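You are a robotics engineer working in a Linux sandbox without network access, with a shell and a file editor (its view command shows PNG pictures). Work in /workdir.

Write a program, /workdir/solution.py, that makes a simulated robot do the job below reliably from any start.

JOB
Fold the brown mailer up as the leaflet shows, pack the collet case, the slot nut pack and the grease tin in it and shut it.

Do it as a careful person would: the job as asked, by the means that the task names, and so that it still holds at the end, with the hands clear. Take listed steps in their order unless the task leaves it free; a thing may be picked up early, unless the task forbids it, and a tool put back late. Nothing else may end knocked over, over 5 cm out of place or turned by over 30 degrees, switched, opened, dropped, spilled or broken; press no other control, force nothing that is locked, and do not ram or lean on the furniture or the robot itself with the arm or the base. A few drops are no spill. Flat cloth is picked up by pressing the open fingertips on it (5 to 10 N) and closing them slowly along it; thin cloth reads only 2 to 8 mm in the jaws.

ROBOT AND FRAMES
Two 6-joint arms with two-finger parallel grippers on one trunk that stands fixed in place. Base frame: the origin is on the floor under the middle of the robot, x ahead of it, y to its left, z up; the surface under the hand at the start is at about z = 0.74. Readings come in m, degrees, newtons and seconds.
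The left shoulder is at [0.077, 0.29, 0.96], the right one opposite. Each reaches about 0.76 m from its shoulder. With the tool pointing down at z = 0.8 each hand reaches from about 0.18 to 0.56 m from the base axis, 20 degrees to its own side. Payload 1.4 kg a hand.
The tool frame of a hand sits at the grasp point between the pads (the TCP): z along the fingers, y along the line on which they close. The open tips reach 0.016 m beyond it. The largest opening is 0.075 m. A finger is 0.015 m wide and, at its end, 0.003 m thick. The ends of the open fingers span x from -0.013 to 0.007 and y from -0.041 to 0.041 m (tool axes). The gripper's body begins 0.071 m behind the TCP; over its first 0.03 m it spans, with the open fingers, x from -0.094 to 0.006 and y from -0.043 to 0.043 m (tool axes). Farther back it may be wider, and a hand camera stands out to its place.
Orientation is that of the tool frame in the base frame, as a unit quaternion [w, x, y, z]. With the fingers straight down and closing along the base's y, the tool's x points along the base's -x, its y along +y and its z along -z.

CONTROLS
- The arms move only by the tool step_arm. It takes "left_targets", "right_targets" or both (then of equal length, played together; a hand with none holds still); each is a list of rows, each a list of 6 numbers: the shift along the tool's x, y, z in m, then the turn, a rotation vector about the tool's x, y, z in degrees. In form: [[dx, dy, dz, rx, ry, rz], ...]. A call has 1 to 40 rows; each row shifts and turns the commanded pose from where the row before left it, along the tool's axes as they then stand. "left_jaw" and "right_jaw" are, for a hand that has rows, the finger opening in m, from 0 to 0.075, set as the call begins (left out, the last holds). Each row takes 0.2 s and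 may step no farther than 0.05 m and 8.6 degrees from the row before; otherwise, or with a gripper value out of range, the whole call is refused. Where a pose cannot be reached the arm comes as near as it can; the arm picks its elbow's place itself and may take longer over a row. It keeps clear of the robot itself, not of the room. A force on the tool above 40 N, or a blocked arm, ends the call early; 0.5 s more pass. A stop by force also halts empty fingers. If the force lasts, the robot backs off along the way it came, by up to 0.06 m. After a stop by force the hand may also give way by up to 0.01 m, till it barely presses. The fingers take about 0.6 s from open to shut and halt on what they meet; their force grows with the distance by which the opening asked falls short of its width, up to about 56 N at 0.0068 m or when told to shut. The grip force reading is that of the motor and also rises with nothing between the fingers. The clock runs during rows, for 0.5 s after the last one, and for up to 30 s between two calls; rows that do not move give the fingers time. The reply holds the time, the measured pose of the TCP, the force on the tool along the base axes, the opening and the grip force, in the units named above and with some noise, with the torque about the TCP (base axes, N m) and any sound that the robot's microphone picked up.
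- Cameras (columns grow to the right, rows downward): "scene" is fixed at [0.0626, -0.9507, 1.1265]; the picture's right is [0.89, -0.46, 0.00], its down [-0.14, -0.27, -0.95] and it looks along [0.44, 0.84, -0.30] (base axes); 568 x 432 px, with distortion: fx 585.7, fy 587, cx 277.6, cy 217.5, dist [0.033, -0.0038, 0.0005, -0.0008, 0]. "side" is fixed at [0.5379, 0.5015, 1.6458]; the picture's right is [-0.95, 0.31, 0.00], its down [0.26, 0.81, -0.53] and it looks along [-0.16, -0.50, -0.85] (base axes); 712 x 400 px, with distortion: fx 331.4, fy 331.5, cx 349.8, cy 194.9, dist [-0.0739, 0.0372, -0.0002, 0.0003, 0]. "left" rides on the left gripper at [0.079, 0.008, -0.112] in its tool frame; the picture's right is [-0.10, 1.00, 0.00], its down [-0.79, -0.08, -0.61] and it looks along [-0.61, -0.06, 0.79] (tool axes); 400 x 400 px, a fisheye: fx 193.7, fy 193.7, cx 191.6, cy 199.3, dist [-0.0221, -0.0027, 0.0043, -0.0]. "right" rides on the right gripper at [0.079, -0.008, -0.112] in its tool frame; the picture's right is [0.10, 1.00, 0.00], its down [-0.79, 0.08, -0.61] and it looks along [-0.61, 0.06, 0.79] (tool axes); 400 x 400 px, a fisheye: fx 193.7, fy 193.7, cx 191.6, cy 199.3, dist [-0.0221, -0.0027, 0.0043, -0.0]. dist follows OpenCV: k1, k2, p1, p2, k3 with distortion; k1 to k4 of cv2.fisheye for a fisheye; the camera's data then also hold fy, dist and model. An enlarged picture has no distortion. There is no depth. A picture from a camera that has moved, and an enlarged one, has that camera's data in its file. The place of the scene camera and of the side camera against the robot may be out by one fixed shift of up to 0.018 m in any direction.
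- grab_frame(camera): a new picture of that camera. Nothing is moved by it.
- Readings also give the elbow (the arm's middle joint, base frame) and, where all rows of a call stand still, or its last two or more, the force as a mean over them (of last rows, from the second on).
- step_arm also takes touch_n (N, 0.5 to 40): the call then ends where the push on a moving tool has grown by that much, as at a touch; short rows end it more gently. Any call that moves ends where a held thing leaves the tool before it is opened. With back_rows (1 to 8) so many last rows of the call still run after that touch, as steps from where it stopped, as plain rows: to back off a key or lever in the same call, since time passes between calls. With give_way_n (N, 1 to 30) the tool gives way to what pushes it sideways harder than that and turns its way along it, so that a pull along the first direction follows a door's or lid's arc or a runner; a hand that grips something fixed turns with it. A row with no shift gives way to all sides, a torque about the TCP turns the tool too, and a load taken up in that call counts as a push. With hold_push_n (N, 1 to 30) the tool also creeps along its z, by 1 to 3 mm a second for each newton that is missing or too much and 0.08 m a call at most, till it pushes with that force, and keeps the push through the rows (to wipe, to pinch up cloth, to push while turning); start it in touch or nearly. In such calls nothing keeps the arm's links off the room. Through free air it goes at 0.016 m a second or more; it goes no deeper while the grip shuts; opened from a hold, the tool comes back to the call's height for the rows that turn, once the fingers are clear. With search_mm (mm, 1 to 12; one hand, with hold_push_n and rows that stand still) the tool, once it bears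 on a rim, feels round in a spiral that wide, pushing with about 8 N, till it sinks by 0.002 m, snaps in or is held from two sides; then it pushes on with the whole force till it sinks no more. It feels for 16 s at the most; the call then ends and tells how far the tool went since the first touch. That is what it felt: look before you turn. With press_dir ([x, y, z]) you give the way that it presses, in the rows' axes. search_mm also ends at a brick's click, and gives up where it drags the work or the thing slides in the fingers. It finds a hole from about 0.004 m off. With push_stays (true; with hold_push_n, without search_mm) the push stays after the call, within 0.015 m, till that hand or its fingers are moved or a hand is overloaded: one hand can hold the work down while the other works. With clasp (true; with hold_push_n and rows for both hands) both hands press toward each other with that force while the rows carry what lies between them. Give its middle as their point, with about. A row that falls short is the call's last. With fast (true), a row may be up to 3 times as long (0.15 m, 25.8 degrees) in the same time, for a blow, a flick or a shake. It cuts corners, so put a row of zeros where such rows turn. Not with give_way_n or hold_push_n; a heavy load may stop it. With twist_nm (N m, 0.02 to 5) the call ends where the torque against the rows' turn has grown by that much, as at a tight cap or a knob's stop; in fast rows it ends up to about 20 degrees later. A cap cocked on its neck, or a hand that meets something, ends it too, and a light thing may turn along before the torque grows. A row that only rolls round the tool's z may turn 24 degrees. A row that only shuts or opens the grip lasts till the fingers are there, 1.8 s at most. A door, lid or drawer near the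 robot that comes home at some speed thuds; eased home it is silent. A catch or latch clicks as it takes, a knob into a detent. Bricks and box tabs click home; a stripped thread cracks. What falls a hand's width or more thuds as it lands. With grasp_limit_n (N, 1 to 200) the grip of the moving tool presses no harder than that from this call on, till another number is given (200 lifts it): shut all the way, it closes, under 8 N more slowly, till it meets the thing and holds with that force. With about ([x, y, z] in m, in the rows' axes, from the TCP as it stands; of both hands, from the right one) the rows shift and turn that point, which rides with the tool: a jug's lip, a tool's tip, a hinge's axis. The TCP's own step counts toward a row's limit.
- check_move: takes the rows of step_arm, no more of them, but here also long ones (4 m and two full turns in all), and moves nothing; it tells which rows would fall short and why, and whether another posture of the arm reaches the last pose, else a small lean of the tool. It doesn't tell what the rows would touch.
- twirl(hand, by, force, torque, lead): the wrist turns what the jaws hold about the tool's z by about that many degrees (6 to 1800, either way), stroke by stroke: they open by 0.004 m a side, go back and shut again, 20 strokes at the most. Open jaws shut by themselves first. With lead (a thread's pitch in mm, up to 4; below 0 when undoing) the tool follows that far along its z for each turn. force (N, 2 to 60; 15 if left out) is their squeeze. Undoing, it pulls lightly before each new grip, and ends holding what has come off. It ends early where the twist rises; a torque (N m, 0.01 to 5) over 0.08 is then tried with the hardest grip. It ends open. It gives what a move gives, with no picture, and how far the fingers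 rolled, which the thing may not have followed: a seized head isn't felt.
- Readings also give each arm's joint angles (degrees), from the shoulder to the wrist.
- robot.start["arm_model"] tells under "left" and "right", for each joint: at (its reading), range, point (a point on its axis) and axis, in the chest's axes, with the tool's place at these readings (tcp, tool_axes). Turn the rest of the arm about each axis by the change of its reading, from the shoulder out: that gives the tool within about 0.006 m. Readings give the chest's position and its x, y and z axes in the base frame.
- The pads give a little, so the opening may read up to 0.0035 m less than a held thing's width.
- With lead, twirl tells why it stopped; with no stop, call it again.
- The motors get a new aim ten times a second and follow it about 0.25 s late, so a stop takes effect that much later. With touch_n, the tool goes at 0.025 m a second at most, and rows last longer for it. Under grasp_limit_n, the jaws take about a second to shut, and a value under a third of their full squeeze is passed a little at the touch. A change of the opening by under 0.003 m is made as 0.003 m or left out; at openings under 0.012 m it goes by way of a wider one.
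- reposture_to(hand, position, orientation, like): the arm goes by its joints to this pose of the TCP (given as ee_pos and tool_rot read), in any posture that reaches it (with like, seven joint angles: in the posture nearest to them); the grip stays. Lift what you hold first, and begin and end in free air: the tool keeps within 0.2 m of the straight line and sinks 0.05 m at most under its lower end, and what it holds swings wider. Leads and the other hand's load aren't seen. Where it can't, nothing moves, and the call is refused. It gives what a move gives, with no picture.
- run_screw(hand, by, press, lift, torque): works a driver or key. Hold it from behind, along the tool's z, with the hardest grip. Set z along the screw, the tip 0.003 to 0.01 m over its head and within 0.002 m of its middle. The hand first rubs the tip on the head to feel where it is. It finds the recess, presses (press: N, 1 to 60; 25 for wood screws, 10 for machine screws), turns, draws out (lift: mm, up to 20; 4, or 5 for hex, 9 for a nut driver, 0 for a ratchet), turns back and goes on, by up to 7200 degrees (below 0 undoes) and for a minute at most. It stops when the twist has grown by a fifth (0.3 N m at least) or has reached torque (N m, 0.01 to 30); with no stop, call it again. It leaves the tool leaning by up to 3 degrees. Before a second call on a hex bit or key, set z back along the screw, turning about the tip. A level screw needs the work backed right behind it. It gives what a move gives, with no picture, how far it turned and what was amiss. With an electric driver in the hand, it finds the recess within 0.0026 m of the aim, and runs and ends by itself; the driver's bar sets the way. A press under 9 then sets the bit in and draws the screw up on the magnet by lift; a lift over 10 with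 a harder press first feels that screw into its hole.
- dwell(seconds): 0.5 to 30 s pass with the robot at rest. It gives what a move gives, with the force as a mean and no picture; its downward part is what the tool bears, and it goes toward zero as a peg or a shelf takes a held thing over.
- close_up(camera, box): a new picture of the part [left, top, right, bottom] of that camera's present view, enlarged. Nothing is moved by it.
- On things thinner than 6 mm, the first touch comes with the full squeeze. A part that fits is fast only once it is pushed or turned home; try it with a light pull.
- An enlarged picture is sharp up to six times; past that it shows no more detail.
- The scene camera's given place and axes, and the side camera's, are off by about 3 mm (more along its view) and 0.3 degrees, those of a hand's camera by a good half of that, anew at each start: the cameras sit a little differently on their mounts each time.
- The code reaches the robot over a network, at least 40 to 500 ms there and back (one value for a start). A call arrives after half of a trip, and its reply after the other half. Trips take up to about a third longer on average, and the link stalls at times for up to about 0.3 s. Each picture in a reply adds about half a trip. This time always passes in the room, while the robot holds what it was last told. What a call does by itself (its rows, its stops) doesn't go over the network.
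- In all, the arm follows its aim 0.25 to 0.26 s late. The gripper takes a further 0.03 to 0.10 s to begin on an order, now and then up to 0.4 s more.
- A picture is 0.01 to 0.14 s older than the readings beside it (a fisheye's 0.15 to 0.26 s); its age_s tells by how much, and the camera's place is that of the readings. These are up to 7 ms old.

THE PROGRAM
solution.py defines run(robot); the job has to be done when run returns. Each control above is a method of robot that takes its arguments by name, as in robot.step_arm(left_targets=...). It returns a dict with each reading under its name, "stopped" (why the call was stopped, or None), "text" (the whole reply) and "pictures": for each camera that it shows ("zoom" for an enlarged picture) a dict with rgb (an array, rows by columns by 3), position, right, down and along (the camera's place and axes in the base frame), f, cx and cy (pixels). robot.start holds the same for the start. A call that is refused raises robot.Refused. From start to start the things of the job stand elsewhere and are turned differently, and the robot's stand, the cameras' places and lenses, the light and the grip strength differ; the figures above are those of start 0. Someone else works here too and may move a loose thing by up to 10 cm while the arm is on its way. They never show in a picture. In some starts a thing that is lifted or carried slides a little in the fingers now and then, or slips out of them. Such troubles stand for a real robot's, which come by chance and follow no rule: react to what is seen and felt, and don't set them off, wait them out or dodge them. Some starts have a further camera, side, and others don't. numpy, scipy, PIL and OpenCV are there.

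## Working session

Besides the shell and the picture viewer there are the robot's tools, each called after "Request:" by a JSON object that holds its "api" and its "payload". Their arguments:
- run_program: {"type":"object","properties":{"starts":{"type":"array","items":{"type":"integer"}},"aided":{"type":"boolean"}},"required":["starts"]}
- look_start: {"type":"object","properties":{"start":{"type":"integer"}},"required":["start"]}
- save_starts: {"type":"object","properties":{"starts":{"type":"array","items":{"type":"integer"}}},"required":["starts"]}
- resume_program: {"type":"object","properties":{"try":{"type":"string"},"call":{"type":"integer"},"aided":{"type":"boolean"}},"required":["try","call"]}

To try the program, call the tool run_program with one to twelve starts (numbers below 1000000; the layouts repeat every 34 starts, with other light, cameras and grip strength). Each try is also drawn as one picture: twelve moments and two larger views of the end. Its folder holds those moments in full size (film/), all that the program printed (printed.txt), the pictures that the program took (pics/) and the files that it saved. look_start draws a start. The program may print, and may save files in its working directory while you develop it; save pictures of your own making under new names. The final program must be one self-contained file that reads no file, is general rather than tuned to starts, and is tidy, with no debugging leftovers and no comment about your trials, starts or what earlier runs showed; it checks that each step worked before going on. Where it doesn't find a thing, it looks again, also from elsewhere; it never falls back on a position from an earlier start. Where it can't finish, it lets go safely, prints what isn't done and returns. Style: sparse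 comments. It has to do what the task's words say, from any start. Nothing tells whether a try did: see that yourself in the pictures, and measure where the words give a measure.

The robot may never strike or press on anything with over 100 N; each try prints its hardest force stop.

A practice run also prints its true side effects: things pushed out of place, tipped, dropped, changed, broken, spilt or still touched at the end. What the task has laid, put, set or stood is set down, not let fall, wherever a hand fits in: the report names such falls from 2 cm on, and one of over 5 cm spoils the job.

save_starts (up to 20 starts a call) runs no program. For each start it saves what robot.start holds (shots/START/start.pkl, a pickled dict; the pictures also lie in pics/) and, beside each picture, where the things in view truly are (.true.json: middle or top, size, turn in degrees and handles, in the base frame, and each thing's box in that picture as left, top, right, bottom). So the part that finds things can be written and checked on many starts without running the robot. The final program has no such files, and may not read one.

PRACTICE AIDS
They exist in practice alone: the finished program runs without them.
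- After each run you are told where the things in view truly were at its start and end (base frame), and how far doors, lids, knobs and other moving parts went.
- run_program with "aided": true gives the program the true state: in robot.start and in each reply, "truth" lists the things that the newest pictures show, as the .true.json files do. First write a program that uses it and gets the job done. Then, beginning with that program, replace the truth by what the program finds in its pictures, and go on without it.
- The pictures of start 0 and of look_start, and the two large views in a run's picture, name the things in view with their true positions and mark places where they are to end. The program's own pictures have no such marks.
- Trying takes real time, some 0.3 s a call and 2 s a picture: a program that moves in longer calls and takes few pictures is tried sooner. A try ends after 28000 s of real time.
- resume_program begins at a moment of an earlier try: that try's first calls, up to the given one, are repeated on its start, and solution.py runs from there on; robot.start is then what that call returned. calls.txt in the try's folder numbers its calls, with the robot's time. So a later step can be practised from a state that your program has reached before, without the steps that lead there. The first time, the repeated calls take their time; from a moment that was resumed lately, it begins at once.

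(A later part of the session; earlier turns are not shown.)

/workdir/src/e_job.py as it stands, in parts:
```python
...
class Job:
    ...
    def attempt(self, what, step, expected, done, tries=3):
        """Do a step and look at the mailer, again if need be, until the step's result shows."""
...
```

Request:
{"api": "run_program", "payload": {"starts": [35,8,23,34,39,45,49,54], "aided": true}}

```text
start 35: the program ran to its end; ended at 989 s after 422 calls; force stops 1, the hardest at 40 N; side effects: none; picture: runs/075_start35/film.png
truly, at the start (base frame, m): brown mailer middle [0.347, -0.02, 0.741], turned -66.0 degrees; collet case middle [0.295, -0.468, 0.75], turned 141.0 degrees; brown mailer inside top [0.351, -0.019, 0.743], turned -66.0 degrees; slot nut pack middle [0.256, -0.348, 0.751], turned 100.0 degrees; grease tin middle [0.246, 0.261, 0.749], turned -39.0 degrees; brown mailer left front ear middle [0.229, 0.051, 0.741], turned to -0.0 degrees (shut 90.0, open 0.0); brown mailer left outer wall middle [0.298, 0.089, 0.741], turned to -0.0 degrees (shut 90.0, open 0.0); brown mailer front wall middle [0.274, -0.053, 0.741], turned to 0.0 degrees (shut 90.0, open 0.0); brown mailer left wall top middle [0.286, 0.117, 0.741], turned to 0.0 degrees (shut 90.0, open 0.0); brown mailer left inner wall middle [0.274, 0.143, 0.741], turned to 0.0 degrees (shut 90.0, open 0.0); brown mailer left back ear middle [0.373, 0.115, 0.741], turned to 0.0 degrees (shut 90.0, open 0.0); brown mailer back wall middle [0.421, 0.012, 0.741], turned to -0.0 degrees (shut 90.0, open 0.0); brown mailer right inner wall middle [0.42, -0.184, 0.741], turned to 0.0 degrees (shut 90.0, open 0.0); brown mailer right front ear middle [0.321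, -0.156, 0.741], turned to -0.0 degrees (shut 90.0, open 0.0); brown mailer right wall top middle [0.408, -0.157, 0.741], turned to 0.0 degrees (shut 90.0, open 0.0); leaflet middle [0.465, -0.536, 0.873], turned -90.0 degrees
truly, at the end (base frame, m): brown mailer middle [0.406, 0.033, 0.741], turned -90.0 degrees; collet case middle [0.404, -0.02, 0.753], turned 179.0 degrees; brown mailer inside top [0.41, 0.033, 0.743], turned -90.0 degrees; slot nut pack middle [0.402, 0.085, 0.754], turned 175.0 degrees; grease tin middle [0.401, 0.035, 0.752], turned 41.0 degrees; brown mailer left wall top middle [0.406, 0.123, 0.795], turned to 84.5 degrees (shut 90.0, open 0.0); brown mailer right wall top middle [0.405, -0.057, 0.795], turned to 80.3 degrees (shut 90.0, open 0.0); brown mailer left outer wall middle [0.406, 0.127, 0.768], turned to 89.5 degrees (shut 90.0, open 0.0); brown mailer right outer wall middle [0.405, -0.06, 0.768], turned to 89.5 degrees (shut 90.0, open 0.0); brown mailer left lid wing middle [0.407, 0.116, 0.773], turned to 88.8 degrees (shut 90.0, open 0.0); brown mailer left inner wall middle [0.406, 0.12, 0.769], turned to 94.7 degrees (shut 90.0, open 0.0); brown mailer right lid wing middle [0.406, -0.049, 0.773], turned to 88.8 degrees (shut 90.0, open 0.0); brown mailer right inner wall middle [0.405, -0.053, 0.77], turned to 98.8 degrees (shut 90.0, open 0.0); brown mailer right back ear middle [0.435, -0.057, 0.766], turned to 89.5 degrees (shut 90.0, open 0.0); brown mailer left front ear middle [0.376, 0.123, 0.767], turned to 89.5 degrees (shut 90.0, open 0.0); brown mailer right front ear middle [0.375, -0.057, 0.767], turned to 89.5 degrees (shut 90.0, open 0.0)
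truly, parts that move: brown mailer left front ear turns from 90 (shut) to 0 (open) degrees: -0 at the start, -1.9 to 141.1 on the way, 89.5 at the end; brown mailer left outer wall turns from 90 (shut) to 0 (open) degrees: -0 at the start, -0.5 to 90.5 on the way, 89.5 at the end; brown mailer front wall turns from 90 (shut) to 0 (open) degrees: 0 at the start, 0 to 138.5 on the way, 89.1 at the end; brown mailer left wall top turns from 90 (shut) to 0 (open) degrees: 0 at the start, 0 to 98.7 on the way, 84.5 at the end; brown mailer left inner wall turns from 90 (shut) to 0 (open) degrees: 0 at the start, 0 to 105.4 on the way, 94.7 at the end; brown mailer left back ear turns from 90 (shut) to 0 (open) degrees: 0 at the start, -4.3 to 138.3 on the way, 89.5 at the end; brown mailer back wall turns from 90 (shut) to 0 (open) degrees: -0 at the start, -0 to 91.4 on the way, 91.4 at the end; brown mailer right inner wall turns from 90 (shut) to 0 (open) degrees: 0 at the start, 0 to 109.4 on the way, 98.8 at the end
[416] off | 406,33 y-90.0 t0 
FAILED Trouble('the mailer does not look as it should') [('shut', 1677), ('g', 1766), ('inspect', 866)]
[422]  | 406,33 y-90.3 t0

start 8: the program ran to its end; ended at 877 s after 412 calls; force stops 1, the hardest at 40 N; side effects: none; picture: runs/075_start8/film.png
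truly, at the start (base frame, m): brown mailer middle [0.318, 0.165, 0.741], turned 171.0 degrees; collet case middle [0.482, 0.022, 0.75], turned -100.0 degrees; brown mailer inside top [0.318, 0.161, 0.743], turned 171.0 degrees; slot nut pack middle [0.362, -0.258, 0.751], turned 118.0 degrees; grease tin middle [0.405, 0.39, 0.749], turned -63.0 degrees; brown mailer front wall middle [0.33, 0.244, 0.741], turned to 0.0 degrees (shut 90.0, open 0.0); brown mailer lid middle [0.294, 0.007, 0.741], turned to -0.0 degrees (shut 90.0, open 0.0); brown mailer tuck flap middle [0.282, -0.067, 0.741], turned to -0.0 degrees (shut 90.0, open 0.0); brown mailer right lid wing middle [0.194, 0.022, 0.741], turned to 0.0 degrees (shut 90.0, open 0.0); brown mailer right front ear middle [0.218, 0.261, 0.741], turned to -0.0 degrees (shut 90.0, open 0.0); brown mailer back wall middle [0.306, 0.085, 0.741], turned to -0.0 degrees (shut 90.0, open 0.0); brown mailer left lid wing middle [0.394, -0.009, 0.741], turned to 0.0 degrees (shut 90.0, open 0.0); brown mailer right outer wall middle [0.2, 0.183, 0.741], turned to -0.0 degrees (shut 90.0, open 0.0); brown mailer left front ear middle [0.442, 0.226, 0.741], turned to -0.0 degrees (shut 90.0, open 0.0); brown mailer right back ear middle [0.194, 0.104, 0.741], turned to 0.0 degrees (shut 90.0, open 0.0); brown mailer right wall top middle [0.17, 0.188, 0.741], turned to -0.0 degrees (shut 90.0, open 0.0)
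truly, at the end (base frame, m): brown mailer middle [0.353, 0.074, 0.741], turned -69.0 degrees; collet case middle [0.235, -0.192, 0.75], turned -109.0 degrees; brown mailer inside top [0.357, 0.075, 0.743], turned -69.0 degrees; slot nut pack middle [0.362, -0.258, 0.751], turned 118.0 degrees; grease tin middle [0.432, 0.471, 0.749], turned -64.0 degrees; brown mailer right lid wing middle [0.441, -0.001, 0.848], turned to 1.2 degrees (shut 90.0, open 0.0); brown mailer right wall top middle [0.385, -0.011, 0.795], turned to 80.1 degrees (shut 90.0, open 0.0); brown mailer tuck flap middle [0.406, 0.094, 0.922], turned to 0.4 degrees (shut 90.0, open 0.0); brown mailer right outer wall middle [0.387, -0.014, 0.768], turned to 89.5 degrees (shut 90.0, open 0.0); brown mailer right inner wall middle [0.384, -0.007, 0.77], turned to 99.0 degrees (shut 90.0, open 0.0); brown mailer left lid wing middle [0.361, 0.182, 0.848], turned to 29.1 degrees (shut 90.0, open 0.0); brown mailer right back ear middle [0.414, 0.001, 0.767], turned to 89.5 degrees (shut 90.0, open 0.0); brown mailer lid middle [0.405, 0.094, 0.847], turned to -0.6 degrees (shut 90.0, open 0.0); brown mailer front wall middle [0.302, 0.054, 0.768], turned to 87.8 degrees (shut 90.0, open 0.0); brown mailer back wall middle [0.404, 0.093, 0.768], turned to 89.3 degrees (shut 90.0, open 0.0); brown mailer left back ear middle [0.348, 0.177, 0.767], turned to 69.0 degrees (shut 90.0, open 0.0)
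truly, parts that move: brown mailer front wall turns from 90 (shut) to 0 (open) degrees: 0 at the start, 0 to 138.7 on the way, 87.8 at the end; brown mailer lid turns from 90 (shut) to 0 (open) degrees: -0 at the start, -0.9 to 8.7 on the way, -0.6 at the end; brown mailer tuck flap turns from 90 (shut) to 0 (open) degrees: -0 at the start, -0 to 0.4 on the way, 0.4 at the end; brown mailer right lid wing turns from 90 (shut) to 0 (open) degrees: 0 at the start, -1.5 to 5.1 on the way, 1.2 at the end; brown mailer right front ear turns from 90 (shut) to 0 (open) degrees: -0 at the start, -8.3 to 144.3 on the way, 89.5 at the end; brown mailer back wall turns from 90 (shut) to 0 (open) degrees: -0 at the start, -0 to 90.1 on the way, 89.3 at the end; brown mailer left lid wing turns from 90 (shut) to 0 (open) degrees: 0 at the start, -5.2 to 57.9 on the way, 29.1 at the end; brown mailer right outer wall turns from 90 (shut) to 0 (open) degrees: -0 at the start, -0 to 90.5 on the way, 89.5 at the end
rolling a side wall in: the tabs do not go into their slots
FAILED Trouble('the mailer does not look as it should') [('fold_sides', 1548), ('attempt', 900), ('g', 1766), ('inspect', 866)]
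[412]  | 353,74 y-68.8 t0

start 23: the program ran to its end; ended at 1045 s after 473 calls; force stops 2, the hardest at 40 N; side effects: none; picture: runs/075_start23/film.png
truly, at the start (base frame, m): brown mailer middle [0.562, 0.044, 0.741], turned 112.0 degrees; collet case middle [0.43, -0.187, 0.75], turned 170.0 degrees; brown mailer inside top [0.558, 0.043, 0.743], turned 112.0 degrees; slot nut pack middle [0.442, -0.283, 0.751], turned 119.0 degrees; grease tin middle [0.354, 0.423, 0.749], turned 92.0 degrees; brown mailer tuck flap middle [0.344, -0.044, 0.741], turned to -0.0 degrees (shut 90.0, open 0.0); brown mailer left lid wing middle [0.451, -0.11, 0.741], turned to 0.0 degrees (shut 90.0, open 0.0); brown mailer lid middle [0.414, -0.015, 0.741], turned to -0.0 degrees (shut 90.0, open 0.0); brown mailer right lid wing middle [0.375, 0.078, 0.741], turned to 0.0 degrees (shut 90.0, open 0.0); brown mailer right back ear middle [0.446, 0.12, 0.741], turned to 0.0 degrees (shut 90.0, open 0.0); brown mailer left back ear middle [0.531, -0.09, 0.741], turned to 0.0 degrees (shut 90.0, open 0.0); brown mailer back wall middle [0.487, 0.014, 0.741], turned to -0.0 degrees (shut 90.0, open 0.0); brown mailer right inner wall middle [0.495, 0.21, 0.741], turned to 0.0 degrees (shut 90.0, open 0.0); brown mailer right wall top middle [0.506, 0.183, 0.741], turned to 0.0 degrees (shut 90.0, open 0.0); brown mailer right outer wall middle [0.517, 0.156, 0.741], turned to -0.0 degrees (shut 90.0, open 0.0); brown mailer left outer wall middle [0.607, -0.067, 0.741], turned to -0.0 degrees (shut 90.0, open 0.0)
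truly, at the end (base frame, m): brown mailer middle [0.405, 0.03, 0.741], turned -92.0 degrees; collet case middle [0.4, -0.023, 0.753], turned 176.0 degrees; brown mailer inside top [0.409, 0.03, 0.743], turned -92.0 degrees; slot nut pack middle [0.403, 0.088, 0.754], turned 175.0 degrees; grease tin middle [0.396, 0.033, 0.752], turned 91.0 degrees; brown mailer left wall top middle [0.407, 0.12, 0.795], turned to 83.6 degrees (shut 90.0, open 0.0); brown mailer right wall top middle [0.402, -0.06, 0.795], turned to 80.1 degrees (shut 90.0, open 0.0); brown mailer left outer wall middle [0.408, 0.124, 0.768], turned to 89.5 degrees (shut 90.0, open 0.0); brown mailer right outer wall middle [0.401, -0.063, 0.768], turned to 89.6 degrees (shut 90.0, open 0.0); brown mailer left lid wing middle [0.407, 0.113, 0.773], turned to 88.8 degrees (shut 90.0, open 0.0); brown mailer left inner wall middle [0.407, 0.117, 0.769], turned to 95.6 degrees (shut 90.0, open 0.0); brown mailer right inner wall middle [0.402, -0.056, 0.77], turned to 99.0 degrees (shut 90.0, open 0.0); brown mailer left back ear middle [0.437, 0.119, 0.766], turned to 89.5 degrees (shut 90.0, open 0.0); brown mailer left front ear middle [0.377, 0.121, 0.767], turned to 89.5 degrees (shut 90.0, open 0.0); brown mailer lid middle [0.405, 0.03, 0.792], turned to 91.2 degrees (shut 90.0, open 0.0); brown mailer back wall middle [0.458, 0.028, 0.768], turned to 91.4 degrees (shut 90.0, open 0.0)
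truly, parts that move: brown mailer tuck flap turns from 90 (shut) to 0 (open) degrees: -0 at the start, -0.2 to 107.1 on the way, 88.4 at the end; brown mailer left lid wing turns from 90 (shut) to 0 (open) degrees: 0 at the start, -4.5 to 92.4 on the way, 88.8 at the end; brown mailer lid turns from 90 (shut) to 0 (open) degrees: -0 at the start, -0.4 to 91.2 on the way, 91.2 at the end; brown mailer right lid wing turns from 90 (shut) to 0 (open) degrees: 0 at the start, -0.5 to 90.1 on the way, 88.8 at the end; brown mailer right back ear turns from 90 (shut) to 0 (open) degrees: 0 at the start, -5 to 140.3 on the way, 89.5 at the end; brown mailer left back ear turns from 90 (shut) to 0 (open) degrees: 0 at the start, -5 to 140.1 on the way, 89.5 at the end; brown mailer back wall turns from 90 (shut) to 0 (open) degrees: -0 at the start, -0 to 91.4 on the way, 91.4 at the end; brown mailer right inner wall turns from 90 (shut) to 0 (open) degrees: 0 at the start, 0 to 109.5 on the way, 99 at the end
[467] off | 405,30 y-91.8 t0 
FAILED Trouble('the mailer does not look as it should') [('shut', 1677), ('g', 1766), ('inspect', 866)]
[473]  | 405,30 y-92.0 t0

start 34: the program ran to its end; ended at 833 s after 343 calls; force stops 1, the hardest at 40 N; side effects: none; picture: runs/075_start34/film.png
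truly, at the start (base frame, m): brown mailer middle [0.486, 0.077, 0.741], turned 42.0 degrees; collet case middle [0.41, -0.392, 0.75], turned -61.0 degrees; brown mailer inside top [0.484, 0.08, 0.743], turned 42.0 degrees; slot nut pack middle [0.381, -0.187, 0.751], turned 89.0 degrees; grease tin middle [0.581, 0.349, 0.749], turned -111.0 degrees; brown mailer left lid wing middle [0.303, 0.128, 0.741], turned to 0.0 degrees (shut 90.0, open 0.0); brown mailer left back ear middle [0.349, 0.059, 0.741], turned to 0.0 degrees (shut 90.0, open 0.0); brown mailer left inner wall middle [0.354, -0.043, 0.741], turned to 0.0 degrees (shut 90.0, open 0.0); brown mailer lid middle [0.379, 0.195, 0.741], turned to -0.0 degrees (shut 90.0, open 0.0); brown mailer left wall top middle [0.375, -0.024, 0.741], turned to 0.0 degrees (shut 90.0, open 0.0); brown mailer back wall middle [0.432, 0.137, 0.741], turned to -0.0 degrees (shut 90.0, open 0.0); brown mailer tuck flap middle [0.328, 0.251, 0.741], turned to -0.0 degrees (shut 90.0, open 0.0); brown mailer left outer wall middle [0.398, -0.004, 0.741], turned to -0.0 degrees (shut 90.0, open 0.0); brown mailer left front ear middle [0.456, -0.058, 0.741], turned to -0.0 degrees (shut 90.0, open 0.0); brown mailer right lid wing middle [0.453, 0.264, 0.741], turned to 0.0 degrees (shut 90.0, open 0.0); brown mailer right back ear middle [0.517, 0.212, 0.741], turned to 0.0 degrees (shut 90.0, open 0.0)
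truly, at the end (base frame, m): brown mailer middle [0.386, 0.049, 0.741], turned -87.0 degrees; collet case middle [0.386, 0.001, 0.753], turned 3.0 degrees; brown mailer inside top [0.39, 0.05, 0.743], turned -87.0 degrees; slot nut pack middle [0.342, -0.297, 0.751], turned 2.0 degrees; grease tin middle [0.581, 0.349, 0.749], turned -111.0 degrees; brown mailer left lid wing middle [0.435, 0.153, 0.848], turned to 3.6 degrees (shut 90.0, open 0.0); brown mailer right lid wing middle [0.446, -0.049, 0.848], turned to -0.0 degrees (shut 90.0, open 0.0); brown mailer left wall top middle [0.382, 0.14, 0.795], turned to 80.8 degrees (shut 90.0, open 0.0); brown mailer right wall top middle [0.39, -0.041, 0.795], turned to 81.0 degrees (shut 90.0, open 0.0); brown mailer left outer wall middle [0.382, 0.143, 0.768], turned to 89.5 degrees (shut 90.0, open 0.0); brown mailer left back ear middle [0.413, 0.141, 0.767], turned to 89.5 degrees (shut 90.0, open 0.0); brown mailer left inner wall middle [0.382, 0.136, 0.77], turned to 98.3 degrees (shut 90.0, open 0.0); brown mailer tuck flap middle [0.441, 0.052, 0.922], turned to -0.1 degrees (shut 90.0, open 0.0); brown mailer right outer wall middle [0.391, -0.044, 0.768], turned to 89.5 degrees (shut 90.0, open 0.0); brown mailer left front ear middle [0.352, 0.138, 0.767], turned to 89.5 degrees (shut 90.0, open 0.0); brown mailer right back ear middle [0.421, -0.039, 0.767], turned to 89.5 degrees (shut 90.0, open 0.0)
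truly, parts that move: brown mailer left lid wing turns from 90 (shut) to 0 (open) degrees: 0 at the start, -6.3 to 32.9 on the way, 3.6 at the end; brown mailer left back ear turns from 90 (shut) to 0 (open) degrees: 0 at the start, -4 to 137.1 on the way, 89.5 at the end; brown mailer left inner wall turns from 90 (shut) to 0 (open) degrees: 0 at the start, -0.1 to 110.6 on the way, 98.3 at the end; brown mailer lid turns from 90 (shut) to 0 (open) degrees: -0 at the start, -0.2 to 7.6 on the way, 0.9 at the end; brown mailer left wall top turns from 90 (shut) to 0 (open) degrees: 0 at the start, -0.1 to 98.3 on the way, 80.8 at the end; brown mailer back wall turns from 90 (shut) to 0 (open) degrees: -0 at the start, -0 to 89.2 on the way, 89.2 at the end; brown mailer tuck flap turns from 90 (shut) to 0 (open) degrees: -0 at the start, -0.1 to 0.4 on the way, -0.1 at the end; brown mailer left outer wall turns from 90 (shut) to 0 (open) degrees: -0 at the start, -0.6 to 90.5 on the way, 89.5 at the end
{'coll': ([48, -3, 16], 10), 'slot': ([343, -63, 11], 0), 'grea': ([-289, 211, 9], 0)}
FAILED Trouble('the mailer does not look as it should') [('pack', 1588), ('attempt', 900), ('g', 1766), ('inspect', 866)]
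[343]  | 386,49 y-87.2 t0 topL=81

start 39: the program ran to its end; ended at 693 s after 321 calls; force stops 0; side effects: none; picture: runs/075_start39/film.png
truly, at the start (base frame, m): brown mailer middle [0.312, 0.102, 0.741], turned -85.0 degrees; collet case middle [0.511, -0.063, 0.75], turned 64.0 degrees; brown mailer inside top [0.316, 0.103, 0.743], turned -85.0 degrees; slot nut pack middle [0.349, -0.186, 0.751], turned -162.0 degrees; grease tin middle [0.267, 0.401, 0.749], turned 10.0 degrees; brown mailer left outer wall middle [0.302, 0.222, 0.741], turned to -0.0 degrees (shut 90.0, open 0.0); brown mailer left wall top middle [0.299, 0.251, 0.741], turned to 0.0 degrees (shut 90.0, open 0.0); brown mailer left back ear middle [0.381, 0.222, 0.741], turned to 0.0 degrees (shut 90.0, open 0.0); brown mailer left inner wall middle [0.297, 0.281, 0.741], turned to 0.0 degrees (shut 90.0, open 0.0); brown mailer left front ear middle [0.223, 0.208, 0.741], turned to -0.0 degrees (shut 90.0, open 0.0); brown mailer back wall middle [0.392, 0.109, 0.741], turned to -0.0 degrees (shut 90.0, open 0.0); brown mailer left lid wing middle [0.463, 0.217, 0.741], turned to 0.0 degrees (shut 90.0, open 0.0); brown mailer front wall middle [0.232, 0.095, 0.741], turned to 0.0 degrees (shut 90.0, open 0.0); brown mailer right front ear middle [0.243, -0.018, 0.741], turned to -0.0 degrees (shut 90.0, open 0.0); brown mailer lid middle [0.471, 0.116, 0.741], turned to -0.0 degrees (shut 90.0, open 0.0); brown mailer right inner wall middle [0.327, -0.076, 0.741], turned to 0.0 degrees (shut 90.0, open 0.0)
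truly, at the end (base frame, m): brown mailer middle [0.37, 0.038, 0.741], turned -96.0 degrees; collet case middle [0.297, -0.43, 0.75], turned 69.0 degrees; brown mailer inside top [0.374, 0.038, 0.743], turned -96.0 degrees; slot nut pack middle [0.298, -0.31, 0.751], turned -112.0 degrees; grease tin middle [0.267, 0.401, 0.749], turned 10.0 degrees; brown mailer right lid wing middle [0.432, -0.07, 0.846], turned to 0.7 degrees (shut 90.0, open 0.0); brown mailer left lid wing middle [0.453, 0.131, 0.846], turned to 3.6 degrees (shut 90.0, open 0.0); brown mailer right inner wall middle [0.358, -0.075, 0.814], turned to 7.5 degrees (shut 90.0, open 0.0); brown mailer right wall top middle [0.357, -0.086, 0.787], turned to 53.9 degrees (shut 90.0, open 0.0); brown mailer tuck flap middle [0.456, 0.029, 0.919], turned to -0.5 degrees (shut 90.0, open 0.0); brown mailer left back ear middle [0.416, 0.128, 0.771], turned to 79.8 degrees (shut 90.0, open 0.0); brown mailer left inner wall middle [0.389, 0.217, 0.742], turned to -0.0 degrees (shut 90.0, open 0.0); brown mailer right back ear middle [0.396, -0.058, 0.771], turned to 83.3 degrees (shut 90.0, open 0.0); brown mailer left wall top middle [0.386, 0.187, 0.742], turned to 0.0 degrees (shut 90.0, open 0.0); brown mailer right outer wall middle [0.359, -0.071, 0.763], turned to 52.0 degrees (shut 90.0, open 0.0); brown mailer left front ear middle [0.346, 0.134, 0.77], turned to 84.5 degrees (shut 90.0, open 0.0)
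truly, parts that move: brown mailer left outer wall turns from 90 (shut) to 0 (open) degrees: -0 at the start, -0.1 to 1.1 on the way, 0 at the end; brown mailer left wall top turns from 90 (shut) to 0 (open) degrees: 0 at the start, -0.5 to 0.1 on the way, 0 at the end; brown mailer left back ear turns from 90 (shut) to 0 (open) degrees: 0 at the start, -4.3 to 136.4 on the way, 79.8 at the end; brown mailer left inner wall turns from 90 (shut) to 0 (open) degrees: 0 at the start, -0.5 to 0 on the way, -0 at the end; brown mailer left front ear turns from 90 (shut) to 0 (open) degrees: -0 at the start, -4 to 143.9 on the way, 84.5 at the end; brown mailer back wall turns from 90 (shut) to 0 (open) degrees: -0 at the start, -0 to 89.7 on the way, 79.1 at the end; brown mailer left lid wing turns from 90 (shut) to 0 (open) degrees: 0 at the start, -6.1 to 32.7 on the way, 3.6 at the end; brown mailer front wall turns from 90 (shut) to 0 (open) degrees: 0 at the start, 0 to 139 on the way, 82.3 at the end
[321] seen [366.8  41.1 -95.5] err [-3.2  3.1  0.5] beL=80/84 topL=0/-3 topR=54/2 innerR=8/65
FAILED Trouble('rolling a side wall in failed') [('fold_sides', 1548), ('attempt', 902)]
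[321]  | 370,38 y-96.0 t0 back=79 lid=1 wingL=4 beR=83 outerR=52 topR=54 innerR=8

start 45: the program ran to its end; ended at 914 s after 378 calls; force stops 0; side effects: none; picture: runs/075_start45/film.png
truly, at the start (base frame, m): brown mailer middle [0.483, -0.013, 0.741], turned 4.0 degrees; collet case middle [0.341, -0.343, 0.75], turned -128.0 degrees; brown mailer inside top [0.483, -0.009, 0.743], turned 4.0 degrees; slot nut pack middle [0.43, -0.34, 0.751], turned 120.0 degrees; grease tin middle [0.393, 0.303, 0.749], turned 60.0 degrees; brown mailer left front ear middle [0.375, -0.099, 0.741], turned to -0.0 degrees (shut 90.0, open 0.0); brown mailer left wall top middle [0.334, -0.022, 0.741], turned to -0.0 degrees (shut 90.0, open 0.0); brown mailer left inner wall middle [0.305, -0.024, 0.741], turned to -0.0 degrees (shut 90.0, open 0.0); brown mailer left outer wall middle [0.364, -0.02, 0.741], turned to -0.0 degrees (shut 90.0, open 0.0); brown mailer front wall middle [0.488, -0.093, 0.741], turned to 0.0 degrees (shut 90.0, open 0.0); brown mailer left back ear middle [0.365, 0.059, 0.741], turned to 0.0 degrees (shut 90.0, open 0.0); brown mailer left lid wing middle [0.372, 0.141, 0.741], turned to 0.0 degrees (shut 90.0, open 0.0); brown mailer back wall middle [0.478, 0.068, 0.741], turned to -0.0 degrees (shut 90.0, open 0.0); brown mailer lid middle [0.473, 0.147, 0.741], turned to -0.0 degrees (shut 90.0, open 0.0); brown mailer right front ear middle [0.602, -0.084, 0.741], turned to -0.0 degrees (shut 90.0, open 0.0); brown mailer tuck flap middle [0.469, 0.222, 0.741], turned to -0.0 degrees (shut 90.0, open 0.0)
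truly, at the end (base frame, m): brown mailer middle [0.391, 0.023, 0.741], turned -88.0 degrees; collet case middle [0.341, -0.343, 0.75], turned -128.0 degrees; brown mailer inside top [0.395, 0.023, 0.743], turned -88.0 degrees; slot nut pack middle [0.43, -0.34, 0.751], turned 120.0 degrees; grease tin middle [0.611, 0.293, 0.749], turned 61.0 degrees; brown mailer left lid wing middle [0.443, 0.126, 0.848], turned to 2.9 degrees (shut 90.0, open 0.0); brown mailer right lid wing middle [0.45, -0.076, 0.848], turned to 0.9 degrees (shut 90.0, open 0.0); brown mailer right wall top middle [0.394, -0.067, 0.795], turned to 81.7 degrees (shut 90.0, open 0.0); brown mailer left wall top middle [0.388, 0.113, 0.795], turned to 83.7 degrees (shut 90.0, open 0.0); brown mailer right outer wall middle [0.394, -0.07, 0.768], turned to 89.5 degrees (shut 90.0, open 0.0); brown mailer left outer wall middle [0.388, 0.117, 0.768], turned to 89.5 degrees (shut 90.0, open 0.0); brown mailer right inner wall middle [0.394, -0.063, 0.769], turned to 97.4 degrees (shut 90.0, open 0.0); brown mailer right back ear middle [0.425, -0.066, 0.767], turned to 89.5 degrees (shut 90.0, open 0.0); brown mailer tuck flap middle [0.448, 0.025, 0.922], turned to 0.1 degrees (shut 90.0, open 0.0); brown mailer left back ear middle [0.419, 0.114, 0.767], turned to 89.5 degrees (shut 90.0, open 0.0); brown mailer left inner wall middle [0.388, 0.11, 0.769], turned to 95.4 degrees (shut 90.0, open 0.0)
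truly, parts that move: brown mailer left front ear turns from 90 (shut) to 0 (open) degrees: -0 at the start, -3.8 to 140.7 on the way, 89.5 at the end; brown mailer left wall top turns from 90 (shut) to 0 (open) degrees: -0 at the start, -0.8 to 98.5 on the way, 83.7 at the end; brown mailer left inner wall turns from 90 (shut) to 0 (open) degrees: -0 at the start, -1 to 106.8 on the way, 95.4 at the end; brown mailer left outer wall turns from 90 (shut) to 0 (open) degrees: -0 at the start, -0 to 90.5 on the way, 89.5 at the end; brown mailer front wall turns from 90 (shut) to 0 (open) degrees: 0 at the start, -0.1 to 138.8 on the way, 89 at the end; brown mailer left back ear turns from 90 (shut) to 0 (open) degrees: 0 at the start, -3.9 to 135.1 on the way, 89.5 at the end; brown mailer left lid wing turns from 90 (shut) to 0 (open) degrees: 0 at the start, -6.3 to 33.3 on the way, 2.9 at the end; brown mailer back wall turns from 90 (shut) to 0 (open) degrees: -0 at the start, -0 to 89.4 on the way, 89 at the end
[368] out | 391,23 y-88.2 t0 innerR=97
FAILED Trouble('the mailer does not look as it should') [('fold_sides', 1548), ('attempt', 900), ('g', 1766), ('inspect', 866)]
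[378]  | 391,23 y-88.2 t0

start 49: the program ran to its end; ended at 794 s after 341 calls; force stops 0; side effects: none; picture: runs/075_start49/film.png
truly, at the start (base frame, m): brown mailer middle [0.421, -0.093, 0.741], turned 23.0 degrees; collet case middle [0.416, -0.319, 0.75], turned 101.0 degrees; brown mailer inside top [0.419, -0.089, 0.743], turned 23.0 degrees; slot nut pack middle [0.337, -0.385, 0.751], turned 91.0 degrees; grease tin middle [0.332, 0.259, 0.749], turned 2.0 degrees; brown mailer left front ear middle [0.347, -0.21, 0.741], turned to -0.0 degrees (shut 90.0, open 0.0); brown mailer left wall top middle [0.283, -0.151, 0.741], turned to -0.0 degrees (shut 90.0, open 0.0); brown mailer left inner wall middle [0.256, -0.162, 0.741], turned to -0.0 degrees (shut 90.0, open 0.0); brown mailer left outer wall middle [0.31, -0.139, 0.741], turned to -0.0 degrees (shut 90.0, open 0.0); brown mailer left lid wing middle [0.265, 0.016, 0.741], turned to 0.0 degrees (shut 90.0, open 0.0); brown mailer left back ear middle [0.286, -0.064, 0.741], turned to 0.0 degrees (shut 90.0, open 0.0); brown mailer lid middle [0.359, 0.054, 0.741], turned to -0.0 degrees (shut 90.0, open 0.0); brown mailer front wall middle [0.452, -0.167, 0.741], turned to 0.0 degrees (shut 90.0, open 0.0); brown mailer back wall middle [0.39, -0.019, 0.741], turned to -0.0 degrees (shut 90.0, open 0.0); brown mailer tuck flap middle [0.33, 0.123, 0.741], turned to -0.0 degrees (shut 90.0, open 0.0); brown mailer right lid wing middle [0.452, 0.094, 0.741], turned to 0.0 degrees (shut 90.0, open 0.0)
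truly, at the end (base frame, m): brown mailer middle [0.395, 0.035, 0.741], turned -86.0 degrees; collet case middle [0.416, -0.319, 0.75], turned 101.0 degrees; brown mailer inside top [0.399, 0.036, 0.743], turned -86.0 degrees; slot nut pack middle [0.337, -0.385, 0.751], turned 91.0 degrees; grease tin middle [0.278, 0.355, 0.749], turned -48.0 degrees; brown mailer left lid wing middle [0.441, 0.14, 0.848], turned to 5.3 degrees (shut 90.0, open 0.0); brown mailer right lid wing middle [0.458, -0.061, 0.848], turned to 0.9 degrees (shut 90.0, open 0.0); brown mailer left inner wall middle [0.384, 0.181, 0.788], turned to 16.0 degrees (shut 90.0, open 0.0); brown mailer right wall top middle [0.402, -0.055, 0.795], turned to 79.3 degrees (shut 90.0, open 0.0); brown mailer left wall top middle [0.384, 0.18, 0.759], turned to 59.2 degrees (shut 90.0, open 0.0); brown mailer right outer wall middle [0.402, -0.058, 0.768], turned to 89.6 degrees (shut 90.0, open 0.0); brown mailer left back ear middle [0.419, 0.133, 0.767], turned to 76.6 degrees (shut 90.0, open 0.0); brown mailer right inner wall middle [0.401, -0.051, 0.77], turned to 99.8 degrees (shut 90.0, open 0.0); brown mailer right back ear middle [0.433, -0.052, 0.767], turned to 89.5 degrees (shut 90.0, open 0.0); brown mailer tuck flap middle [0.452, 0.04, 0.922], turned to 0.2 degrees (shut 90.0, open 0.0); brown mailer right front ear middle [0.372, -0.057, 0.766], turned to 89.5 degrees (shut 90.0, open 0.0)
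truly, parts that move: brown mailer left front ear turns from 90 (shut) to 0 (open) degrees: -0 at the start, -3.6 to 143.3 on the way, 84.9 at the end; brown mailer left wall top turns from 90 (shut) to 0 (open) degrees: -0 at the start, -0.1 to 118.3 on the way, 59.2 at the end; brown mailer left inner wall turns from 90 (shut) to 0 (open) degrees: -0 at the start, -0.1 to 34.7 on the way, 16 at the end; brown mailer left outer wall turns from 90 (shut) to 0 (open) degrees: -0 at the start, -0.1 to 90.5 on the way, 15.1 at the end; brown mailer left lid wing turns from 90 (shut) to 0 (open) degrees: 0 at the start, -4.7 to 32.9 on the way, 5.3 at the end; brown mailer left back ear turns from 90 (shut) to 0 (open) degrees: 0 at the start, -4.2 to 138.2 on the way, 76.6 at the end; brown mailer lid turns from 90 (shut) to 0 (open) degrees: -0 at the start, -0.9 to 7 on the way, 0.5 at the end; brown mailer front wall turns from 90 (shut) to 0 (open) degrees: 0 at the start, 0 to 139 on the way, 91.3 at the end
rolling a side wall in: the tabs do not go into their slots
FAILED Trouble('the mailer does not look as it should') [('fold_sides', 1548), ('attempt', 900), ('g', 1766), ('inspect', 866)]
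[341]  | 395,35 y-85.7 t0

start 54: the program ran to its end; ended at 578 s after 257 calls; force stops 1, the hardest at 40 N; side effects: none; picture: runs/075_start54/film.png
truly, at the start (base frame, m): brown mailer middle [0.394, -0.172, 0.741], turned -45.0 degrees; collet case middle [0.29, -0.43, 0.75], turned 151.0 degrees; brown mailer inside top [0.397, -0.169, 0.743], turned -45.0 degrees; slot nut pack middle [0.32, -0.34, 0.751], turned 151.0 degrees; grease tin middle [0.322, 0.186, 0.749], turned 108.0 degrees; brown mailer left inner wall middle [0.268, -0.045, 0.741], turned to 0.0 degrees (shut 90.0, open 0.0); brown mailer left wall top middle [0.288, -0.066, 0.741], turned to 0.0 degrees (shut 90.0, open 0.0); brown mailer left outer wall middle [0.309, -0.087, 0.741], turned to -0.0 degrees (shut 90.0, open 0.0); brown mailer left back ear middle [0.37, -0.036, 0.741], turned to 0.0 degrees (shut 90.0, open 0.0); brown mailer left front ear middle [0.258, -0.147, 0.741], turned to -0.0 degrees (shut 90.0, open 0.0); brown mailer front wall middle [0.337, -0.229, 0.741], turned to 0.0 degrees (shut 90.0, open 0.0); brown mailer right front ear middle [0.418, -0.308, 0.741], turned to -0.0 degrees (shut 90.0, open 0.0); brown mailer left lid wing middle [0.436, 0.013, 0.741], turned to 0.0 degrees (shut 90.0, open 0.0); brown mailer back wall middle [0.451, -0.115, 0.741], turned to -0.0 degrees (shut 90.0, open 0.0); brown mailer right outer wall middle [0.478, -0.257, 0.741], turned to -0.0 degrees (shut 90.0, open 0.0); brown mailer right wall top middle [0.499, -0.278, 0.741], turned to 0.0 degrees (shut 90.0, open 0.0)
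truly, at the end (base frame, m): brown mailer middle [0.394, 0.022, 0.741], turned -87.0 degrees; collet case middle [0.29, -0.43, 0.75], turned 151.0 degrees; brown mailer inside top [0.398, 0.022, 0.743], turned -87.0 degrees; slot nut pack middle [0.32, -0.34, 0.751], turned 151.0 degrees; grease tin middle [0.242, 0.286, 0.749], turned 78.0 degrees; brown mailer left lid wing middle [0.443, 0.126, 0.848], turned to 2.4 degrees (shut 90.0, open 0.0); brown mailer right lid wing middle [0.454, -0.076, 0.848], turned to 1.0 degrees (shut 90.0, open 0.0); brown mailer right wall top middle [0.399, -0.068, 0.795], turned to 80.5 degrees (shut 90.0, open 0.0); brown mailer left wall top middle [0.389, 0.112, 0.795], turned to 82.8 degrees (shut 90.0, open 0.0); brown mailer right outer wall middle [0.399, -0.071, 0.768], turned to 89.5 degrees (shut 90.0, open 0.0); brown mailer left outer wall middle [0.389, 0.115, 0.768], turned to 89.5 degrees (shut 90.0, open 0.0); brown mailer right inner wall middle [0.399, -0.064, 0.77], turned to 98.6 degrees (shut 90.0, open 0.0); brown mailer left back ear middle [0.42, 0.114, 0.767], turned to 89.5 degrees (shut 90.0, open 0.0); brown mailer right back ear middle [0.43, -0.066, 0.767], turned to 89.5 degrees (shut 90.0, open 0.0); brown mailer tuck flap middle [0.449, 0.025, 0.922], turned to 0.2 degrees (shut 90.0, open 0.0); brown mailer left inner wall middle [0.389, 0.108, 0.769], turned to 96.4 degrees (shut 90.0, open 0.0)
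truly, parts that move: brown mailer left inner wall turns from 90 (shut) to 0 (open) degrees: 0 at the start, -0.4 to 111.2 on the way, 96.4 at the end; brown mailer left wall top turns from 90 (shut) to 0 (open) degrees: 0 at the start, -0.4 to 98.2 on the way, 82.8 at the end; brown mailer left outer wall turns from 90 (shut) to 0 (open) degrees: -0 at the start, -0.2 to 90.5 on the way, 89.5 at the end; brown mailer left back ear turns from 90 (shut) to 0 (open) degrees: 0 at the start, -4.4 to 137.7 on the way, 89.5 at the end; brown mailer left front ear turns from 90 (shut) to 0 (open) degrees: -0 at the start, -4.4 to 143.4 on the way, 89.5 at the end; brown mailer front wall turns from 90 (shut) to 0 (open) degrees: 0 at the start, 0 to 139.3 on the way, 89 at the end; brown mailer right front ear turns from 90 (shut) to 0 (open) degrees: -0 at the start, -9.5 to 144.6 on the way, 89.5 at the end; brown mailer left lid wing turns from 90 (shut) to 0 (open) degrees: 0 at the start, -6.7 to 32.7 on the way, 2.4 at the end
rolling a side wall in: stopped in row 2 (right hand): the force on the tool passed its limit at 40 N (the readings are from after the stop); the commanded pose is now the measured one
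FAILED Trouble('the mailer does not look as it should') [('fold_sides', 1548), ('attempt', 900), ('g', 1766), ('inspect', 866)]
[257]  | 394,22 y-86.9 t0
```

```bash
cd /workdir
grep -h -E "touch|edge|drag end|hold " runs/075_*/log.txt | grep -v "drag \[" | awk '{print}' | cut -c1-90 > tmp/t.txt; for k in "drag touch" "prise touch" "prise edge" "drag end"; do echo "$k:"; grep "$k" tmp/t.txt | sed "s/$k//; s/np.float64//g; s/array//g; s/ //g" | tr '\n' ' ' | cut -c1-1500; echo; done; grep -E "stopped|text:" runs/075_*/log.txt | grep -v "click, click" | cut -c10-170
```

```text
drag touch:
[(-3.6),(-2.4)] [(-3.3),(-1.6)] [(-3.7),(-1.5)] [(-3.3),(-1.9)] [(-3.8),(-2.1)] [(-2.3),(-2.2)] [(0.9),(-2.0)] [(-3.6),(-2.0)] [(-0.6),(-1.4)] [(0.1),(-1.4)] [(-2.1),(-3.2)] [(-2.3),(-2.7)] [(-1.5),(-1.7)] [(-2.0),(-1.5)] [(-2.1),(-1.6)] [(-0.7),(-2.1)] [(-1.1),(-1.8)] [(-1.7),(-1.5)] [(-0.9),(-2.4)] [(-1.8),(-1.9)] [(-1.7),(-2.5)] [(-0.8),(-2.7)] [(-1.7),(-1.9)] [(-0.2),(-0.7)] [(0.4),(-1.4)] [(-0.0),(-1.3)] [(-0.3),(-0.7)] [(0.1),(-1.3)] [(-0.1),(-1.3)] [(-0.3),(-0.8)] [(-0.3),(-1.1)] [(-0.6),(-0.9)] [(-0.3),(-1.1)] [(-0.0),(-1.1)] 

prise touch:
[-14.10.7-2.] [-11.1-1.5-3.2] [-12.1-0.7-2.1] [-10.9-3.8-2.] [-10.4-4.5-1.9] [-12.1-2.2-0.3] [-11.7-1.-0.1] [-12.6-1.8-1.3] [-12.7-1.50.8] [-13.4-3.3-2.] [-12.2-3.5-2.8] [-13.20.3-2.1] [-11.6-2.9-2.3] [-11.6-1.4-1.5] [-10.5-4.6-2.4] [-12.2-1.-1.4] [-12.2-0.6-1.4] [-11.7-3.6-1.] [-12.3-1.6-1.9] [-11.5-1.4-0.7] [-12.1-0.7-1.1] [-11.6-0.2-1.] [-11.9-0.5-0.7] [-10.3-2.1-1.4] [-12.4-1.1-2.5] [-9.6-1.7-0.8] [-11.6-0.5-0.8] [-13.-1.7-1.4] [-11.9-1.8-1.6] [-12.3-1.8-2.2] [-10.2-3.-1.2] [-12.4-1.4-0.5] [-11.2-0.0.9] [-11.7-2.7-0.8] 

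prise edge:
[3.22.3-1.5] [4.5-3.8-2.2] [4.-0.7-1.4] [2.7-3.6-1.3] [24.8-0.71.7] [-3.4-3.2-0.1] [4.1-2.60.1] [3.1-1.8-0.6] [4.81.1.3] [2.8-0.3-1.6] [5.-5.3-1.9] [4.4-1.6-1.9] [5.2-2.7-1.7] [3.-0.5-1.2] [4.5-6.4-1.9] [3.2-4.6-0.7] [3.3.1-0.9] [4.1-6.-0.6] [4.30.5-1.7] [4.4-0.9-0.5] [5.11.5-0.5] [6.10.4-0.5] [3.7-0.7-0.8] [4.8-5.-1.] [4.6-1.2-1.7] [2.3-2.5-0.5] [6.2-0.2-0.3] [2.90.3-1.2] [3.8-3.9-0.8] [4.90.-1.5] [4.2-1.-0.5] [2.5-1.1-0.2] [3.1-1.91.3] [4.4-2.-0.1] 

drag end:
[([34.,-40.8,12.6]),([-31.2,29.8,0.6])] [([40.2,-41.,12.2]),([-40.3,26.3,0.6])] [([38.3,-35.5,11.]),([-41.2,25.8,0.7])] [([3.3,0.9,-0.9]),([-3.1,3.,-0.1])] [([1.4,-2.2,-1.3]),([3.,4.3,-1.4])] [([0.,-4.4,-1.5]),([-0.5,2.1,-1.9])] [([-32.9,-29.8,1.1]),([28.3,31.6,6.7])] [([-31.6,-26.7,0.1]),([31.7,44.,11.6])] [([-5.3,1.1,0.]),([4.3,2.4,-0.])] [([-11.9,-7.6,-0.]),([4.2,-2.4,-0.5])] [([3.4,-4.1,-1.3]),([0.2,5.5,-2.3])] [([-2.4,-3.7,-2.]),([1.3,2.1,-1.])] [([5.3,-5.6,-0.4]),([2.9,1.4,-0.])] [([-1.3,-5.7,-1.6]),([-2.,0.,-0.1])] [([-3.3,0.2,-1.6]),([-2.,0.5,-0.6])] [([-37.4,-23.5,2.3]),([38.8,40.6,12.8])] [([-34.1,-24.9,2.1]),([35.8,44.1,12.8])] [([-13.5,-33.8,2.1]),([25.7,46.3,12.4])] [([-1.1,-2.3,-1.1]),([5.2,2.3,-1.8])] [([4.8,-3.5,-0.7]),([-2.4,4.8,-1.9])] [([-3.8,4.,-1.2]),([6.9,3.,-1.1])] [([3.,-3.3,-0.8]),([3.2,5.2,-1.4])] [([0.4,-3.5,-1.1]),([0.8,4.4,-1.4])] [([5.1,-0.9,-0.4]),([-2.1,3.6,2.6])] [([10.1,-29.2,0.7]),([1.3,39.5,5.4])] [([1.3,-4.6,0.6]),([5.2,6.2,2.2])] [([-2.9,-7.7,-0.1]),([1.8,-1.6,-0.4])] [([-1.6,-2.5,0.1]),([2.9,4.3,-0.6])] [([-1.1,-1.3,0.1]),([-0.6,4.8,-0.5])] [([-5.8,0.7,-0.3]),([-0.3,-1.5,-0.3])] [([-9.6,-4.4,-0.1]),([3.5,-2.2,-0.7])] [([-20.7,-18.7,0.4]),([9.,22.6,4.3])] [([-5.8,-6.9,-0.1]),([5.2,25.5,1.5])] [([1.3,-7.8,-0.1]),([5.8,24.,0.5])] 

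start23/log.txt:  [124] stopped: stopped in row 1 (right hand): the force on the tool passed its limit at 40 N (the readings are from after the
start23/log.txt:raising the front wall: stopped in row 1 (right hand): the force on the tool passed its limit at 40 N (the readings are from after the stop); the
start23/log.txt:  [277] stopped: stopped in row 6 (left hand): the force on the tool passed its limit at 40 N (the readings are from after the 
start23/log.txt:rolling a side wall in: stopped in row 6 (left hand): the force on the tool passed its limit at 40 N (the readings are from after the stop); the 
start34/log.txt:  [100] stopped: stopped in row 1 (right hand): the force on the tool passed its limit at 40 N (the readings are from after the
start34/log.txt:raising the front wall: stopped in row 1 (right hand): the force on the tool passed its limit at 40 N (the readings are from after the stop); the
start34/log.txt:  [112] stopped: stopped in row 16 (right hand): the arm was blocked (hand on something outside); the commanded pose is now the
start34/log.txt:raising the back wall: stopped in row 16 (right hand): the arm was blocked (hand on something outside); the commanded pose is now the measured on
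start35/log.txt:  [64] stopped: stopped in row 1 (right hand): the force on the tool passed its limit at 40 N (the readings are from after the
start35/log.txt:raising the front wall: stopped in row 1 (right hand): the force on the tool passed its limit at 40 N (the readings are from after the stop); the
start35/log.txt:  [76] stopped: stopped in row 16 (right hand): the arm was blocked (hand on something outside); the commanded pose is now the
start35/log.txt:raising the back wall: stopped in row 16 (right hand): the arm was blocked (hand on something outside); the commanded pose is now the measured on
start49/log.txt:  [256] text: right hand short: row 9 (row 9: the arm would meet the other arm; short by 0.008 m and 0.0 degrees)
start54/log.txt:  [244] stopped: stopped in row 2 (right hand): the force on the tool passed its limit at 40 N (the readings are from after the
start54/log.txt:rolling a side wall in: stopped in row 2 (right hand): the force on the tool passed its limit at 40 N (the readings are from after the stop); the
start8/log.txt:  [121] stopped: stopped in row 16 (right hand): the arm was blocked (hand on something outside); the commanded pose is now the
start8/log.txt:raising the back wall: stopped in row 16 (right hand): the arm was blocked (hand on something outside); the commanded pose is now the measured one
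start8/log.txt:  [274] stopped: stopped in row 13 (right hand): the force on the tool passed its limit at 40 N (the readings are from after th
start8/log.txt:  [284] text: right hand short: row 1 (row 1: the arm would meet the robot's body; short by 0.005 m and 1.0 degrees)
start8/log.txt:  [308] text: the left forearm leant on something, up to 6 N
start8/log.txt:  [374] text: the left forearm leant on something, up to 10 N
start8/log.txt:  [375] text: the left forearm leant on something, up to 10 N
start8/log.txt:  [376] text: the left forearm leant on something, up to 9 N
start8/log.txt:  [377] text: the left forearm leant on something, up to 10 N
start8/log.txt:  [378] text: the left forearm leant on something, up to 9 N
```

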